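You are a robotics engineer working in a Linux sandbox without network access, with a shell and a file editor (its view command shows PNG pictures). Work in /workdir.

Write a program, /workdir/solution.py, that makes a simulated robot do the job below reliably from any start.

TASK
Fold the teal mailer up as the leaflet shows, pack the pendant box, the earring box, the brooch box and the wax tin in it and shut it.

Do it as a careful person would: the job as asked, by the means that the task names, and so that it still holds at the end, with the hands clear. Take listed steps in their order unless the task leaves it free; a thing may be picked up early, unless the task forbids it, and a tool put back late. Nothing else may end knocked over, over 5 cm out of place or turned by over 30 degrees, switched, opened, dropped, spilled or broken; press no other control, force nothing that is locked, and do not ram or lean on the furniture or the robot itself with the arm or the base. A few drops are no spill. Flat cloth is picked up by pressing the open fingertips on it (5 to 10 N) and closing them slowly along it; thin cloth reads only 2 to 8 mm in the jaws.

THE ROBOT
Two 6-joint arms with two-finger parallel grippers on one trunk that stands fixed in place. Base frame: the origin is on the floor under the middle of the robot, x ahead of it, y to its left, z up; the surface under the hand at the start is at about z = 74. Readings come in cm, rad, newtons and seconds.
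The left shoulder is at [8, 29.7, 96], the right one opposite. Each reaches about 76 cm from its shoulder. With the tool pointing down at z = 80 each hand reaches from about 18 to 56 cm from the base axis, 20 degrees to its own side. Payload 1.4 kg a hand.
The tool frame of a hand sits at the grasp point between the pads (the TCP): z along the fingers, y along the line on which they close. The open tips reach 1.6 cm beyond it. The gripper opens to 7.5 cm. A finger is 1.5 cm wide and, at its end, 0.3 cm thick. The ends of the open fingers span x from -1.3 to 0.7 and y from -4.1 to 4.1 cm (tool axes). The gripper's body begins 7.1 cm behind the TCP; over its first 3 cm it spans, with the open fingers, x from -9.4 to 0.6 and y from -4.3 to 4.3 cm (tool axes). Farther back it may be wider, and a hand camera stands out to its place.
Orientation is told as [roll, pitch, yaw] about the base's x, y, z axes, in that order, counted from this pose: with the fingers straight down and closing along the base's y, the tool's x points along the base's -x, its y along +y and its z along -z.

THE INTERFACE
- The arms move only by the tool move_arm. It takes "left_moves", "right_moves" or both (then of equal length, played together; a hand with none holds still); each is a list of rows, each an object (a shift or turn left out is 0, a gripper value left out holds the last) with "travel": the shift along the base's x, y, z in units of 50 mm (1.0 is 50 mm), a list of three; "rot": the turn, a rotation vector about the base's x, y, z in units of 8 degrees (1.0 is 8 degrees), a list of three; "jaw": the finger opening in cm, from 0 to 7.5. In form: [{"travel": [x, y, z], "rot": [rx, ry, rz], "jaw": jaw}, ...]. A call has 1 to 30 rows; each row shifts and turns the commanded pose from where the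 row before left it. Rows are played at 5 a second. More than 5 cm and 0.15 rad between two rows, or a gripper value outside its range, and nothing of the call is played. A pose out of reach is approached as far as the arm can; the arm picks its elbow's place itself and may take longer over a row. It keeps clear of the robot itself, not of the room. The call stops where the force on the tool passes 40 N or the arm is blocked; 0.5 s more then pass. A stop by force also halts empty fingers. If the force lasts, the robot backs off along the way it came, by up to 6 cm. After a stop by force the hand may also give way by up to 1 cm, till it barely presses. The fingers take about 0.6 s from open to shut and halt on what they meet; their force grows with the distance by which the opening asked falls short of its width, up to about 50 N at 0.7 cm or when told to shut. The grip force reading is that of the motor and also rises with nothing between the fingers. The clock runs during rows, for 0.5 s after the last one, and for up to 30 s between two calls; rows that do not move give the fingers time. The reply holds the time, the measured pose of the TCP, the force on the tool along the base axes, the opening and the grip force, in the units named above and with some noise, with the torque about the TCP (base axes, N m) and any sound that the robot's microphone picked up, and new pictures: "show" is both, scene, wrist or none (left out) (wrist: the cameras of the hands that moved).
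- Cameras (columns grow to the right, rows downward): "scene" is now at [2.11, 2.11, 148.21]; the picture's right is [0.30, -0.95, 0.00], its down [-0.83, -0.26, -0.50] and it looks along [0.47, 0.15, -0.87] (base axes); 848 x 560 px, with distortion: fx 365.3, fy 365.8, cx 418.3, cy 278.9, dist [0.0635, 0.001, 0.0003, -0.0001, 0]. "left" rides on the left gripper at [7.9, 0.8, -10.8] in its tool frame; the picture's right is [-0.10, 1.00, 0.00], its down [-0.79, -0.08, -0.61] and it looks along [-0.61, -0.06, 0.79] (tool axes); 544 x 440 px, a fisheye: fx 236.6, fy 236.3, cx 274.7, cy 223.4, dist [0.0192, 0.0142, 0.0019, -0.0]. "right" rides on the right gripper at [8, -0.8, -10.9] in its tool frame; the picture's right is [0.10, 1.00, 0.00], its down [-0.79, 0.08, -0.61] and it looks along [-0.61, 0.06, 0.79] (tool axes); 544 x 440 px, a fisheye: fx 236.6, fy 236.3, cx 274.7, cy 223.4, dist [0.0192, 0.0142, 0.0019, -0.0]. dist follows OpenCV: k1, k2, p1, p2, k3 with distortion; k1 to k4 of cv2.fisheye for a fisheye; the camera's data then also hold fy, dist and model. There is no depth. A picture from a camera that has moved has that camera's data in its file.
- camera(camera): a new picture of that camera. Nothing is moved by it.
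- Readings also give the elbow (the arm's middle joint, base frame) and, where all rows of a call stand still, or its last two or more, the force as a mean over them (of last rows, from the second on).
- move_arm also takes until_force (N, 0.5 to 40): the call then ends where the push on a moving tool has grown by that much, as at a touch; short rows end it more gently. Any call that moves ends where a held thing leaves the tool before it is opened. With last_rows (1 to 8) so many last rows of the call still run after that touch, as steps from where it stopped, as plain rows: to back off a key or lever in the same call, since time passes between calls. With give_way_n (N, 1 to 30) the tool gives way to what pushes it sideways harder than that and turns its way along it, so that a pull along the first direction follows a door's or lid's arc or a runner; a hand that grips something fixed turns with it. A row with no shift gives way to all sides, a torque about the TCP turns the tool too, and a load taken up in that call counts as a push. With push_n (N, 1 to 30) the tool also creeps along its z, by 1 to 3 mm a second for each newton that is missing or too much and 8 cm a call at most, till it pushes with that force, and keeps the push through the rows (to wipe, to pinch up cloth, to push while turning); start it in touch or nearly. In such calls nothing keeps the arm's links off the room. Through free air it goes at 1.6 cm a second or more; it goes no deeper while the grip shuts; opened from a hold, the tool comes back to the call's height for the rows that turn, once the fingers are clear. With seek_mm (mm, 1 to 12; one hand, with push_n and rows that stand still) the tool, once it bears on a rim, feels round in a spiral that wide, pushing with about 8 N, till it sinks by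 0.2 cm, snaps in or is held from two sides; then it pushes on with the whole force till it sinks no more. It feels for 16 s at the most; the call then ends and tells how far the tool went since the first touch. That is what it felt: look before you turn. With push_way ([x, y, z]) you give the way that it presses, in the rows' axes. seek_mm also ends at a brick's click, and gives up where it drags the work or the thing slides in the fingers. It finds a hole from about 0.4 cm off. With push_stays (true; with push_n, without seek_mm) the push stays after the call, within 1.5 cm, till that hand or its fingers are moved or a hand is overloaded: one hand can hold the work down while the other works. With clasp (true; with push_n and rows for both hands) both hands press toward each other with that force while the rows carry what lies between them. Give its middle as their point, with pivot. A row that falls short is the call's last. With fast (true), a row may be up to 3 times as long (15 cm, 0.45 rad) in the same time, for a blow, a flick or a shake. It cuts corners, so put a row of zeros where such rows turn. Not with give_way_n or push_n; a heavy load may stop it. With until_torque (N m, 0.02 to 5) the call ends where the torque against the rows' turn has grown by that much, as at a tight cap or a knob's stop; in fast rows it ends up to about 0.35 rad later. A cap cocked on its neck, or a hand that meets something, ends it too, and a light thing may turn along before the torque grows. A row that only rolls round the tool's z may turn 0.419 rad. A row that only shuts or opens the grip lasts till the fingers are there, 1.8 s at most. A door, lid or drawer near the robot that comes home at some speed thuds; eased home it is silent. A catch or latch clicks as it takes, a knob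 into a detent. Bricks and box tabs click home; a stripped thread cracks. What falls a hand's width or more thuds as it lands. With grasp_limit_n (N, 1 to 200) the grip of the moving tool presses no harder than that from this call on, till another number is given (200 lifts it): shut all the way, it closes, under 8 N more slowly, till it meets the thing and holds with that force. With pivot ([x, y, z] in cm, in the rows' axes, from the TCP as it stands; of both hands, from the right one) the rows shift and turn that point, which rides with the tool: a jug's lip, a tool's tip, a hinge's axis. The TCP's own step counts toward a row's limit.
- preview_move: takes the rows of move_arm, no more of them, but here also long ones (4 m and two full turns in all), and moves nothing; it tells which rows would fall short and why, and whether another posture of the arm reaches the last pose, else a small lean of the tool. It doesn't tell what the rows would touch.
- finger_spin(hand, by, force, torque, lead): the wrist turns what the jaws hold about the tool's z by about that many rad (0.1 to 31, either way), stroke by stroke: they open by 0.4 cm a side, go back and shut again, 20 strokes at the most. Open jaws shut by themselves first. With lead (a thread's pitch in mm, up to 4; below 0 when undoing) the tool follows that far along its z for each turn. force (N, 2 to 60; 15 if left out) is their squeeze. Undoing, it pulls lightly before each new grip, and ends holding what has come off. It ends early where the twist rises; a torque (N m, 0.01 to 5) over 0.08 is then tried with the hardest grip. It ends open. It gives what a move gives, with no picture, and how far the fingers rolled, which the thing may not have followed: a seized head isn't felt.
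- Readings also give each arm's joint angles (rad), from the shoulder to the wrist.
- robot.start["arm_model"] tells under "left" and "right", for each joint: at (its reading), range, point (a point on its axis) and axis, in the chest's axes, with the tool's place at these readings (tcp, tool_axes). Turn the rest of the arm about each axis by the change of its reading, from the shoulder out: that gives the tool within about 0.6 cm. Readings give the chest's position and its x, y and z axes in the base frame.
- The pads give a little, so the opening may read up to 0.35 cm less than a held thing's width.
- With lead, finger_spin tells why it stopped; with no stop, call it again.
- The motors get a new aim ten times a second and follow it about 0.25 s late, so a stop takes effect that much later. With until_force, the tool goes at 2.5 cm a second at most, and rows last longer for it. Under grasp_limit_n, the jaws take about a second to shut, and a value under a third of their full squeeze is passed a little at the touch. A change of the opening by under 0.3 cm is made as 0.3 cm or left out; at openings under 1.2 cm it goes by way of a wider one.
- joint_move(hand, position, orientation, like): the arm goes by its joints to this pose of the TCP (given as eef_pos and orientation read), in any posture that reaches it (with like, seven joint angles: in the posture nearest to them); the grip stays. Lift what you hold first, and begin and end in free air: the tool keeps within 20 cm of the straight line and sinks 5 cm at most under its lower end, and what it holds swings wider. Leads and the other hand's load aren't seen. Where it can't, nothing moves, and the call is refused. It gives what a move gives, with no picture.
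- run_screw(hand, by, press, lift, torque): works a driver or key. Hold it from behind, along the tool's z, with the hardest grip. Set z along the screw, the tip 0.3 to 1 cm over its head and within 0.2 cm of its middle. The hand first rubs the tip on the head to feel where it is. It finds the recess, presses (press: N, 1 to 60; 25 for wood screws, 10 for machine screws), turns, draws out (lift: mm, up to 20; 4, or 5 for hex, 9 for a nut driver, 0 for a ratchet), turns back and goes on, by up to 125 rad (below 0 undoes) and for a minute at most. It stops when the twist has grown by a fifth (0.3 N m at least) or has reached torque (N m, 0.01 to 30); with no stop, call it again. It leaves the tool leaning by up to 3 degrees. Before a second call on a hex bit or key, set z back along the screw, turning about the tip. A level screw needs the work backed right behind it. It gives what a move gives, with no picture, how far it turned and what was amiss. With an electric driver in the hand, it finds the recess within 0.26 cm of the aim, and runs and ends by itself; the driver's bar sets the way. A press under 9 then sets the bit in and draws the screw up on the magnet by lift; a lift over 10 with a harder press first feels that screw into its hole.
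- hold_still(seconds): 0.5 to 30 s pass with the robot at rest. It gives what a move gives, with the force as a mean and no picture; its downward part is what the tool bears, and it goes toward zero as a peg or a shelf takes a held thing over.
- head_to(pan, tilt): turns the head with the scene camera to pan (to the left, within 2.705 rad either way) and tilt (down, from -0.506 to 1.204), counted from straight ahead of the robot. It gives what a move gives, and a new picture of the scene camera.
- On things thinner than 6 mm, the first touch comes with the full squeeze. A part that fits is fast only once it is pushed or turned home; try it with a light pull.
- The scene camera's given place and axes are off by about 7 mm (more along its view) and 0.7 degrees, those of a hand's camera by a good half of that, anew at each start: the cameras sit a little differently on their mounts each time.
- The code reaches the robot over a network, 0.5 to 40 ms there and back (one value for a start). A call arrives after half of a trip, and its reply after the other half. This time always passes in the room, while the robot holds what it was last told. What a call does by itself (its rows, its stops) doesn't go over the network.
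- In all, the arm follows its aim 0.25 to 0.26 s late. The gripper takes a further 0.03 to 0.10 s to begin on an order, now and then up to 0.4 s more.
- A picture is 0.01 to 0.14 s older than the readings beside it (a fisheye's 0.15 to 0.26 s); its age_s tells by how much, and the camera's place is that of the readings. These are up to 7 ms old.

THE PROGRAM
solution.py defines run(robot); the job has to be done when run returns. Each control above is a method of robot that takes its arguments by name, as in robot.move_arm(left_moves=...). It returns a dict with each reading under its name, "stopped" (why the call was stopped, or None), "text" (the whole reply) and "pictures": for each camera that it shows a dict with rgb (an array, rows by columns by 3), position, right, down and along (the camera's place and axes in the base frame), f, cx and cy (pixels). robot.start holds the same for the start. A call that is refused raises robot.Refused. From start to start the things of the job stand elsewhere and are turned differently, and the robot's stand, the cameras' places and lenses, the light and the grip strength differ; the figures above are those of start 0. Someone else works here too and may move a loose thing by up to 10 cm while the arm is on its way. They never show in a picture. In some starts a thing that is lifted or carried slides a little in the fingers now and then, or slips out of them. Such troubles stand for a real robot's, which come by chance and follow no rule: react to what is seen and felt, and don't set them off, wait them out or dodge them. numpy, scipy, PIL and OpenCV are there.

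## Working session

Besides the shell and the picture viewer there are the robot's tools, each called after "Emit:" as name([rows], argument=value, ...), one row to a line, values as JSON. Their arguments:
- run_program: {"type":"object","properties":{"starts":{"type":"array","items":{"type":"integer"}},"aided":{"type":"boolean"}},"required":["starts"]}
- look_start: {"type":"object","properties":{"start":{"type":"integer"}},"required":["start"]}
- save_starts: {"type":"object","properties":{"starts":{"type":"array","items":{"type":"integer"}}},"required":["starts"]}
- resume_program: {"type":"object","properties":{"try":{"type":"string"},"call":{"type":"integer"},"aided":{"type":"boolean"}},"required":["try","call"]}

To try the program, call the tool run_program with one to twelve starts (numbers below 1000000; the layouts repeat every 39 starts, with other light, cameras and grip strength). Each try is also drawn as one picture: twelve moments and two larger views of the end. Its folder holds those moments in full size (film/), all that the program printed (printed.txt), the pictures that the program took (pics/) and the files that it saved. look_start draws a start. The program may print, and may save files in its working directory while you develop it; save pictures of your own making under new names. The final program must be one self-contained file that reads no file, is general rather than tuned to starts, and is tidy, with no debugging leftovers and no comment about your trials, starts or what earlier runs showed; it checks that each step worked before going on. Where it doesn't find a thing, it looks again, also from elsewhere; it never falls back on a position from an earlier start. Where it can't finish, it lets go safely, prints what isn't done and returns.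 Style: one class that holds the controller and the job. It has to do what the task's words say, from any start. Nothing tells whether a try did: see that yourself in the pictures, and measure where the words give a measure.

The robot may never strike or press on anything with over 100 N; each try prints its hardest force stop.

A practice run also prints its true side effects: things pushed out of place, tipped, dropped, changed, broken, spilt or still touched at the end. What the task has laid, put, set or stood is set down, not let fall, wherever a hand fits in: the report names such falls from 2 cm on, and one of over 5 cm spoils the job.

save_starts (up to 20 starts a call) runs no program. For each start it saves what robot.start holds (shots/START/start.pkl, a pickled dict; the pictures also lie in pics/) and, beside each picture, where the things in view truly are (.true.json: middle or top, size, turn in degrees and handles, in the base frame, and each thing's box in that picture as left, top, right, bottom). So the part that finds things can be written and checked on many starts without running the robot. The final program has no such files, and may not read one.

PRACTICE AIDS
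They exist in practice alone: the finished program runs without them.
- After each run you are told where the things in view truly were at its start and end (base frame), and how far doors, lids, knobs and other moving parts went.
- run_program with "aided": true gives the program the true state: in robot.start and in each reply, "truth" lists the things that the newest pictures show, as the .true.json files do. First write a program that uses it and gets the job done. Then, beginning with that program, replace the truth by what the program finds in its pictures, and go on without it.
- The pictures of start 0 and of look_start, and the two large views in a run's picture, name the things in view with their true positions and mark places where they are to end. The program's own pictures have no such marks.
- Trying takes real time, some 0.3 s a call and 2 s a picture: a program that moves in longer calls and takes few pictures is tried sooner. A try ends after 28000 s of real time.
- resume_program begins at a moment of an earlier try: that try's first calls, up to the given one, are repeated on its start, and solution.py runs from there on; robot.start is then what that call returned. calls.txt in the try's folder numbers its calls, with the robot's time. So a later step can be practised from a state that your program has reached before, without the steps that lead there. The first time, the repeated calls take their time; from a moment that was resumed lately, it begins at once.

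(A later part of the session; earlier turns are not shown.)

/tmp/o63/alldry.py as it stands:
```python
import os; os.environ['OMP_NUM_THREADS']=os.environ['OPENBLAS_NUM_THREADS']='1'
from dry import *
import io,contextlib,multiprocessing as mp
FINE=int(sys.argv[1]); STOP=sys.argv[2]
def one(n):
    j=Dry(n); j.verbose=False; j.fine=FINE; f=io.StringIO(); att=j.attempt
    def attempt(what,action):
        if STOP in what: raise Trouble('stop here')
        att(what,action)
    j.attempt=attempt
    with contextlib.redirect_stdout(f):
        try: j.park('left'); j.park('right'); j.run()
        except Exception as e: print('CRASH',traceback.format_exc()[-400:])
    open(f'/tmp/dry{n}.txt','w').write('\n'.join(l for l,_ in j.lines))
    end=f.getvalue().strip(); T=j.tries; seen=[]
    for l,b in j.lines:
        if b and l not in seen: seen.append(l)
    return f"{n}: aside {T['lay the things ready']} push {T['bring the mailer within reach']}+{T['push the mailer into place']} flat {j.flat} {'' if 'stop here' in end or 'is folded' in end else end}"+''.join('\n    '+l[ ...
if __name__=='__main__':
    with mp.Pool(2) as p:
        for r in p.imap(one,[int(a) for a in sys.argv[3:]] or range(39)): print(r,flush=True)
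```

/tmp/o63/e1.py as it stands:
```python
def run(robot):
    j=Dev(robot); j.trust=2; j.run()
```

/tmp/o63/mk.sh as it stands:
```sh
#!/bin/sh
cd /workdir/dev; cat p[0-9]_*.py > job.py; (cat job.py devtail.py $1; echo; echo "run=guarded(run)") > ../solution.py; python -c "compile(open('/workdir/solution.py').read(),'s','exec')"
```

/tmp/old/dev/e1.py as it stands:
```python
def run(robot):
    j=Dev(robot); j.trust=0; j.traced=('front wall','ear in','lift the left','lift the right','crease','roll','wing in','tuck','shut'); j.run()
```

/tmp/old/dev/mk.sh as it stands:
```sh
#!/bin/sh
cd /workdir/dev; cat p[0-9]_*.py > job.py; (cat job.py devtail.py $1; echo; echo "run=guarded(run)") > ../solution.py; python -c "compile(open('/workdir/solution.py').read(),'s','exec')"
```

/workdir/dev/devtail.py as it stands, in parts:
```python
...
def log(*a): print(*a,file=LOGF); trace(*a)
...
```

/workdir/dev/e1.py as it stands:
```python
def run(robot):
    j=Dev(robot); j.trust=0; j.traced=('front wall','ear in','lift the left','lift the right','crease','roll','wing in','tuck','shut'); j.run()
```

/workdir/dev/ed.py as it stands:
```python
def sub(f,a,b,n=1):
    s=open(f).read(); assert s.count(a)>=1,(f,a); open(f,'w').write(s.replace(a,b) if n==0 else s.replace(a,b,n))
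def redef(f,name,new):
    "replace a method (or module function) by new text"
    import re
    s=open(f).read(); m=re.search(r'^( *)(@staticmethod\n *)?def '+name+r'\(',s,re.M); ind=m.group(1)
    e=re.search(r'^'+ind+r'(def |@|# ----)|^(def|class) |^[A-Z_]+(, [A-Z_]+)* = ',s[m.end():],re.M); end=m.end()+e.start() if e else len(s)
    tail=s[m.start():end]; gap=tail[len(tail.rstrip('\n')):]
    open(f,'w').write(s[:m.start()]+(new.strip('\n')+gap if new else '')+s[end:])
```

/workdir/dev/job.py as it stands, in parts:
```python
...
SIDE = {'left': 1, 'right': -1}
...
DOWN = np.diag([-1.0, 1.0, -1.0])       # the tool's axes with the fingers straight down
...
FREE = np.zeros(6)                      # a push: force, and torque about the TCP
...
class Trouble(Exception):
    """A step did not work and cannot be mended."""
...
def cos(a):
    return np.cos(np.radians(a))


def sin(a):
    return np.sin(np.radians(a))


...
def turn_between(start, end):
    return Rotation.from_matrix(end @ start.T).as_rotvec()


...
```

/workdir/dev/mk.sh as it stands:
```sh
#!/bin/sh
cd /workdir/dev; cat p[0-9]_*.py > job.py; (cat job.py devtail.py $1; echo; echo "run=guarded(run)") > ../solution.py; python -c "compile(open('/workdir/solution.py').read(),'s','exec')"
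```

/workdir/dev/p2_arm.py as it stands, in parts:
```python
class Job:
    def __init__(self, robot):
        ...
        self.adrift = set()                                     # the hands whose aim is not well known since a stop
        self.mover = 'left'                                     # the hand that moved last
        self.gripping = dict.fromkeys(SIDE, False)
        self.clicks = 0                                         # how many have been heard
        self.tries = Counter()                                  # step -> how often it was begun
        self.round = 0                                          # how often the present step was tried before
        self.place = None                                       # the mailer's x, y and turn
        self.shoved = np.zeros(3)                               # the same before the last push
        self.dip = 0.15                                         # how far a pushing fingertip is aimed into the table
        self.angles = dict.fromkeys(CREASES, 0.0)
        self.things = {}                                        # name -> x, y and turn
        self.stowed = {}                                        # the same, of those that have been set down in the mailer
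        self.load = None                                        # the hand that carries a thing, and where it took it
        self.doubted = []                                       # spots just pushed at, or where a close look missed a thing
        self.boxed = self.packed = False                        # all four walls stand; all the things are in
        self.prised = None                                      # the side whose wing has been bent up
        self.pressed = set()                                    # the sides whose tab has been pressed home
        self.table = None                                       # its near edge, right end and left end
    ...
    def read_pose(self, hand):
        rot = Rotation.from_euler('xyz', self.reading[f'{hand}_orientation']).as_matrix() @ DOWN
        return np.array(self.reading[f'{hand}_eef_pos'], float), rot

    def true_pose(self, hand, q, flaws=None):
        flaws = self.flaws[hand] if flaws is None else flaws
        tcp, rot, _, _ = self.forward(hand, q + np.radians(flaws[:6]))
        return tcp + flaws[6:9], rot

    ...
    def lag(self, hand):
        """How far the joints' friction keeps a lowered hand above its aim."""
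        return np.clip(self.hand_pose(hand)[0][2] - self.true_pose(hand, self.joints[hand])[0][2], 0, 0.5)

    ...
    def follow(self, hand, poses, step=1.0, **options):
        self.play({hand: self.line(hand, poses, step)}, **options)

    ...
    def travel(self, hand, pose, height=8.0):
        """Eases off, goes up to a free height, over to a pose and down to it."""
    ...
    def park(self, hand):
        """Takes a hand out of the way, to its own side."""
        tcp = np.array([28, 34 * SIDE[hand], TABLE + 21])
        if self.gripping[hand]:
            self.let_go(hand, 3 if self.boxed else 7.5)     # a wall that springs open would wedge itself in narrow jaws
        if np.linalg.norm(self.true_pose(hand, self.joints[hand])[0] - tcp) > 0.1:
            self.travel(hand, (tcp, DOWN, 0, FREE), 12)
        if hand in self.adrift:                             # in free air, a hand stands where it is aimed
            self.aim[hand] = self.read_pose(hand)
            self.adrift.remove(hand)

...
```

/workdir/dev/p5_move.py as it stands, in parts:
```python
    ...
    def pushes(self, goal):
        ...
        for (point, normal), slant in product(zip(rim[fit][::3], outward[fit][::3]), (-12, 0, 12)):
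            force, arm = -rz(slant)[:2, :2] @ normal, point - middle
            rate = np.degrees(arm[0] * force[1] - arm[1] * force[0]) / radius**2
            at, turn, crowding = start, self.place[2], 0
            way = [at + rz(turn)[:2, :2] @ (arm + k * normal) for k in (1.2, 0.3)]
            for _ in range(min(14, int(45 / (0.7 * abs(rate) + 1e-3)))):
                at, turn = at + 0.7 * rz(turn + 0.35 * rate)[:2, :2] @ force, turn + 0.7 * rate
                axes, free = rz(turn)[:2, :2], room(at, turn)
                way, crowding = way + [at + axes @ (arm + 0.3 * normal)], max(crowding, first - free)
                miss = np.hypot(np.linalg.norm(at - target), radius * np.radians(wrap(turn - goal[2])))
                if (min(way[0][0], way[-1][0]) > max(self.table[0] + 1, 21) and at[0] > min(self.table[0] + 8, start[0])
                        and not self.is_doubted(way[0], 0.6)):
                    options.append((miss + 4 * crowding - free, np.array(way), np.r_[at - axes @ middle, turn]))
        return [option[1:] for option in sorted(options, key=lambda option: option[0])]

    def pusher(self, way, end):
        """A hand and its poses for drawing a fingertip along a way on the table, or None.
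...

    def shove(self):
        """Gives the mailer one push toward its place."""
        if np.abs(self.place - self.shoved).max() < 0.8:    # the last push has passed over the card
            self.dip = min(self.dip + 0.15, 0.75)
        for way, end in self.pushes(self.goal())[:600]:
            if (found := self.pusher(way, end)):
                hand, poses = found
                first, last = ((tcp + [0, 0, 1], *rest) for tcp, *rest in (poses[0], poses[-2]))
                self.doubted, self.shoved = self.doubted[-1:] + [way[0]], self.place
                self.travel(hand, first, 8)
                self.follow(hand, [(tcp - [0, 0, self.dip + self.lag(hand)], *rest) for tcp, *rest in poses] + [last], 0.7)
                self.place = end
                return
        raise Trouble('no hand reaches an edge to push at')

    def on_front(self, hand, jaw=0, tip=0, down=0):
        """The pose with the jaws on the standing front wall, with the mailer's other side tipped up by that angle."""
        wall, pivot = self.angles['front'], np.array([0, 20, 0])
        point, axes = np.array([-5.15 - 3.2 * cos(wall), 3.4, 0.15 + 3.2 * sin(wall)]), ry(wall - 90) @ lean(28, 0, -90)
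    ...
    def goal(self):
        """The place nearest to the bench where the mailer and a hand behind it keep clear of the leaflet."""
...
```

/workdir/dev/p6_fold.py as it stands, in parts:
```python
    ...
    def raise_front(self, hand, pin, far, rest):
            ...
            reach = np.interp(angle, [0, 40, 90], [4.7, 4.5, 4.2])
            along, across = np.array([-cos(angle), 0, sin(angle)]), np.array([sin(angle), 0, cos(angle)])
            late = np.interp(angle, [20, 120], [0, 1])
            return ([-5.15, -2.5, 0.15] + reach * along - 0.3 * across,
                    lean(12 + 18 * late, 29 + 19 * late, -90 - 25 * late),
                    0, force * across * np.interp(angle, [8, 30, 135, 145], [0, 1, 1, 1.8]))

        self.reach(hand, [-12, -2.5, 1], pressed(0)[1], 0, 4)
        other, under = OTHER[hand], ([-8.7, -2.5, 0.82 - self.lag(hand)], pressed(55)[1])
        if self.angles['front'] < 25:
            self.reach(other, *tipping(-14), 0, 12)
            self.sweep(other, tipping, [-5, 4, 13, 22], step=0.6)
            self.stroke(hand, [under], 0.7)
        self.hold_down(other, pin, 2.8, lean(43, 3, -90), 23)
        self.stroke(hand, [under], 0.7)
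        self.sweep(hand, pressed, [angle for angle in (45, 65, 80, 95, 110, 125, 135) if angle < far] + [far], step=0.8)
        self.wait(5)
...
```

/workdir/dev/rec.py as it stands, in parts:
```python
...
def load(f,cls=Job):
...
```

```bash
cd /workdir/dev; cat > drift.py <<'EOF'
import sys,glob,pickle,numpy as np
from job import *
np.set_printoptions(precision=1,suppress=True,linewidth=200)
for r in sys.argv[2:]:
    print(r)
    for f in sorted(glob.glob(f'/workdir/runs/{r}/s[0-9][0-9].pkl'))[::int(sys.argv[1])]:
        d=pickle.load(open(f,'rb')); o=f[-6:-4]
        for h in SIDE:
            R=Rotation.from_euler('xyz',d['reading'][h+'_orientation']).as_matrix()@DOWN
            o+=f" {h[0]} {np.array(d['reading'][h+'_eef_pos'])-d['aim'][h][0]} {np.degrees(turn_between(d['aim'][h][1],R))}"
        print(o)
EOF
python drift.py 4 125_start205 108_start118 108_start134; python drift.py 2 123_start205
```

```text
125_start205
07 l [-0.1  0.   0.3] [ 0.3  0.  -0. ] r [-0.1  0.  -0. ] [0.1 0.1 0.2]
11 l [ 0.  -0.   0.1] [ 0.1 -0.2 -0.4] r [-0.  0.  0.] [ 0.1  0.  -0.1]
15 l [-0.1 -0.   0.3] [ 0.  -0.2 -0.4] r [0.  0.1 0.2] [ 0.3 -0.4  0.3]
19 l [-0.1 -0.   0.3] [ 0.1 -0.2 -0.4] r [-0.3  0.2  0.1] [ 0.  -0.1 -0. ]
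23 l [-0.1 -0.   0.3] [ 0.1 -0.2 -0.3] r [-0.4  0.1  0.4] [ 0.1 -0.  -0. ]
27 l [-0.1 -0.   0.3] [ 0.1 -0.2 -0.3] r [-0.4  0.   0.5] [-0.  -0.1 -0. ]
31 l [-0.1 -0.   0.3] [ 0.1 -0.2 -0.3] r [-0.6 -0.   0.7] [ 0.2 -0.1  0. ]
35 l [-0.1 -0.   0.3] [ 0.1 -0.2 -0.3] r [-0.6  0.2  0.8] [ 0.3 -0.2 -0.1]
39 l [-0.1 -0.   0.3] [ 0.1 -0.2 -0.3] r [-0.9  0.3  1.3] [ 0.  -0.  -0.1]
43 l [-0.1 -0.   0.3] [ 0.1 -0.2 -0.3] r [-0.8  0.1  1.2] [ 0.3 -0.3 -0.3]
47 l [-0.1 -0.   0.3] [ 0.1 -0.1 -0.3] r [-1.   0.2  1.5] [ 0.2 -0.4 -0.2]
51 l [-0.1 -0.   0.3] [ 0.1 -0.1 -0.3] r [-1.1  0.2  1.7] [ 0.1 -0.1 -0.3]
55 l [-0.1 -0.   0.3] [ 0.1 -0.1 -0.3] r [-1.3  0.2  1.9] [ 0.1 -0.3 -0.6]
59 l [-0.1 -0.   0.3] [ 0.1 -0.1 -0.3] r [-1.5  0.3  2.1] [ 0.1 -0.  -0.7]
63 l [-0.1 -0.   0.3] [ 0.1 -0.1 -0.3] r [-1.5  0.4  2.4] [ 0.2 -0.3 -0.7]
108_start118
00 l [ 0.1 -0.   0.1] [-0.   0.1  0.2] r [ 0.2 -0.2  0.1] [-0.3  0.2  0.1]
04 l [-0.  -0.1 -0. ] [0.2 0.2 0.1] r [ 0.2 -0.3  0.1] [ 0.  -0.1 -0.1]
08 l [ 0.  -0.3  0.1] [-0.2  0.1  0.2] r [-0.1 -0.   0. ] [ 0.2 -0.1 -0.2]
12 l [-0.1 -0.1 -0.1] [-0.2 -0.1 -0.1] r [ 0.  0. -0.] [0.2 0.  0.1]
16 l [ 0.  -0.3  0.1] [ 0.3 -0.4  0.1] r [-0.   0.1 -0.1] [ 0.2 -0.1  0. ]
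20 l [ 0.1 -0.2 -0.3] [0.2 0.1 0.1] r [-0.  -0.3 -0. ] [-0.3 -0.1 -0. ]
24 l [ 0.  -0.1  0.2] [ 0.2 -0.2  0.3] r [-0.   0.1  0. ] [-0.  -0.2  0.2]
28 l [ 0.2 -0.3 -0.2] [0.2 0.  0.1] r [ 0.2  0.1 -0. ] [ 0.3 -0.1  0.2]
108_start134
00 l [ 0.2 -0.1  0. ] [0.4 0.1 0.1] r [-0.   0.1 -0.1] [-0.2  0.  -0.2]
04 l [0.1 0.1 0. ] [ 0.4 -0.2 -0.2] r [-0.3  0.2 -0. ] [-0.  -0.3 -0.2]
08 l [-0.   0.1 -0.1] [ 0.  -0.1 -0. ] r [-0.3  0.2 -0. ] [-0.1 -0.2 -0.2]
12 l [ 0.1  0.  -0.1] [ 0.   0.3 -0.1] r [-0.   0.2 -0.1] [ 0.2 -0.2 -0. ]
16 l [0. 0. 0.] [-0.  -0.2  0. ] r [0. 0. 0.] [0. 0. 0.]
20 l [0.  0.1 0.1] [-0.2 -0.2 -0.2] r [ 0.1 -0.1  0.1] [ 0.1 -0.4  0.1]
24 l [-0.3  0.1  0.3] [-0.1 -0.2 -0.3] r [-0.1  0.   0. ] [-0.5 -0.4 -0. ]
28 l [-0.  -0.   0.3] [0.3 0.1 0.3] r [-0.   0.3  0.1] [-0.2 -0.  -0.3]
32 l [-0.  -0.3  0.2] [-0.1 -0.1  0.1] r [ 0.  -0.   0.1] [-0.3 -0.4 -0. ]
36 l [-0.1 -0.   0.1] [0.2 0.2 0.4] r [-0.   0.1 -0. ] [-0.6 -0.2 -0.3]
40 l [-0.1 -0.2  0.1] [-0.1  0.1 -0. ] r [ 0.  -0.1 -0.1] [-0.1 -0.2 -0.3]
123_start205
00 l [ 0.1 -0.  -0.1] [ 0.2  0.  -0.1] r [-0.1  0.  -0.1] [-0.5  0.2 -0.1]
02 l [-0.1  0.1 -0.2] [-0.1  0.4 -0.1] r [ 0.   0.1 -0. ] [ 0.2  0.1 -0.2]
04 l [-0.1  0.  -0.1] [0.  0.2 0. ] r [0.1 0.1 0. ] [ 0.2 -0.1 -0.2]
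06 l [-0.1 -0.  -0. ] [-0.1  0.1 -0.2] r [-0.1 -0.  -0. ] [0.1 0.1 0.2]
08 l [-0.1 -0.1  0.2] [ 0.1  0.2 -0.3] r [-0.1 -0.  -0. ] [0.1 0.1 0.2]
10 l [-0.3 -0.   0.2] [ 0.1 -0.2 -0.1] r [-0.1 -0.  -0. ] [0.1 0.1 0.2]
12 l [-0.3  0.   0.2] [ 0.1 -0.1 -0.3] r [-0.1 -0.  -0. ] [0.1 0.1 0.2]
```

```bash
cd /workdir/dev; cat > /tmp/a.py <<'EOF'
import sys,glob,pickle,re,numpy as np
np.set_printoptions(precision=1,suppress=True,linewidth=200)
rows=[]
for r in sorted(glob.glob('/workdir/runs/108_*')+glob.glob('/workdir/runs/092_*')+glob.glob('/workdir/runs/124_*')):
    for m in re.finditer(r'^(\d+) push the',open(r+'/log.txt').read(),re.M):
        k=int(m[1])
        try: a=pickle.load(open(f'{r}/s{k-1:02}.pkl','rb'))['place']; rec=pickle.load(open(f'{r}/rec{k:02}.pkl','rb'))
        except Exception as e: continue
        def mid(p): t=np.radians(p[2]); return np.r_[p[:2]+4.7*np.array([np.cos(t),np.sin(t)]),12*t]
        p=mid(rec['place'])-mid(a); g=mid(rec['got'][0])-mid(a); L=np.linalg.norm(p)
        rows.append((L,p@g/L-L))
rows=np.array(rows)
for lo,hi in((0,1.2),(1.2,2),(2,3),(3,5),(5,8),(8,20)):
    x=rows[(rows[:,0]>lo)&(rows[:,0]<=hi)]; print(lo,hi,len(x),np.sort(x[:,1]))
EOF
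python /tmp/a.py
```

```text
0 1.2 8 [-0.9 -0.8 -0.8 -0.8 -0.6 -0.5 -0.2 -0.1]
1.2 2 3 [-0.7 -0.1 -0.1]
2 3 11 [-2.3 -0.8 -0.8 -0.7 -0.5 -0.5 -0.5 -0.3 -0.1 -0.1  0.1]
3 5 18 [-3.  -2.6 -2.5 -2.4 -0.6 -0.5 -0.4 -0.3 -0.3 -0.2 -0.2 -0.2 -0.2 -0.2 -0.1 -0.1  0.   0. ]
5 8 21 [-5.4 -3.2 -3.  -1.9 -1.1 -0.8 -0.7 -0.7 -0.6 -0.6 -0.5 -0.5 -0.5 -0.4 -0.4 -0.4 -0.4 -0.3 -0.2 -0.2 -0.1]
8 20 17 [-8.6 -7.6 -6.8 -5.9 -3.9 -0.7 -0.7 -0.7 -0.6 -0.6 -0.5 -0.5 -0.4 -0.3 -0.2 -0.1 -0.1]
```

```bash
cd /workdir/dev; python - <<'EOF'
from ed import *
f='p5_move.py'
redef(f,'shove','''
    def shove(self):
        """Gives the mailer one push toward its place: a lower and longer one, if the last one has not moved it."""
        stalled = np.linalg.norm((self.place - self.shoved) * [1, 1, 0.2]) < 0.4
        self.stalls = np.clip(self.stalls + (1 if stalled else -0.5), 0, 4)
        pushes = ((way, end) for way, end in self.pushes(self.goal()) if len(way) > 2 + self.stalls)
        for way, end in islice(pushes, 600):
            if (found := self.pusher(way, end)):
                hand, poses = found
                first, last = ((tcp + [0, 0, 1], *rest) for tcp, *rest in (poses[0], poses[-2]))
                self.doubted, self.shoved = self.doubted[-1:] + [way[0]], self.place
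                self.travel(hand, first, 8)
                dip = 0.1 + 0.15 * self.stalls + self.lag(hand)
                self.follow(hand, [(tcp - [0, 0, dip], *rest) for tcp, *rest in poses] + [last], 0.7)
                self.place = end
                return
        raise Trouble('no hand reaches an edge to push at')
''')
sub(f,"way + [at + axes @ (arm + 0.3 * normal)]","way + [at + axes @ (arm - 0.1 * normal)]")
f='p2_arm.py'
sub(f,"""        self.dip = 0.15                                         # how far a pushing fingertip is aimed into the table
""","""        self.stalls = 0                                         # how many pushes have lately failed to move it
""")
sub(f,"""        if np.linalg.norm(self.true_pose(hand, self.joints[hand])[0] - tcp) > 0.1:
            self.travel(hand, (tcp, DOWN, 0, FREE), 12)
""","""        if np.linalg.norm(self.true_pose(hand, self.joints[hand])[0] - tcp) > 0.1:
            self.travel(hand, (tcp, DOWN, 0, FREE), 12)
            aim, rot = self.aim[hand]                       # the sum of many shifts must not creep off
            self.aim[hand] = aim + 0.25 * (self.read_pose(hand)[0] - aim), rot
""")
sub('p6_fold.py',"0.82 - self.lag(hand)","0.75 - self.lag(hand)")
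EOF
./mk.sh e1.py; python alldry.py 0 prise 2>&1 | cut -c1-160 | paste -sd' ' | fold -w 200
```

```text
0: aside 2 push 2  1: aside 3 push 1  2: aside 4 push 2  3: aside 4 push 1  4: aside 4 push 1  5: aside 3 push 1  6: aside 4 push 2  7: aside 4 push 2  8: aside 3 push 2  9: aside 4 push 2  10: aside 
3 push 8  11: aside 4 push 2  12: aside 2 push 2  13: aside 4 push 2  14: aside 3 push 1  15: aside 4 push 2  16: aside 4 push 2  17: aside 4 push 3  18: aside 4 push 1  19: aside 3 push 2  20: aside 
3 push 1  21: aside 3 push 1  22: aside 4 push 2  23: aside 3 push 1  24: aside 3 push 1  25: aside 4 push 3  26: aside 4 push 1  27: aside 4 push 0  28: aside 3 push 3  29: aside 4 push 4  30: aside 
4 push 1  31: aside 2 push 0  32: aside 4 push 1  33: aside 3 push 1  34: aside 4 push 7  35: aside 4 push 1  36: aside 4 push 2  37: aside 4 push 1  38: aside 2 push 3 
```

```bash
cd /workdir; ls runs/122_start209 runs/122_start209/film; grep -v -E "move_arm$|camera$|hold_still$" runs/122_start209/calls.txt | head; cat runs/122_start209/printed.txt | cut -c1-200
```

```text
runs/122_start209:
calls.txt
film
film.png
pics
printed.txt
solution.py

runs/122_start209/film:
00_0s.png
01_64s.png
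02_130s.png
03_238s.png
04_420s.png
05_539s.png
06_707s.png
07_889s.png
08_992s.png
09_1075s.png
10_1195s.png
11_1272s.png
1 1.2 s head_to
While trying to raise the front wall: a move was cut short (stopped in row 15 (right hand): the force on the tool passed its limit at 40 N (the readings are from after the stop); the commanded pose is
The mailer is folded, packed and shut.
```

```bash
cd /workdir/dev; ./mk.sh e1.py; tar czf ../bak/dev_125.tgz *.py *.sh
```

```text
(no output)
```

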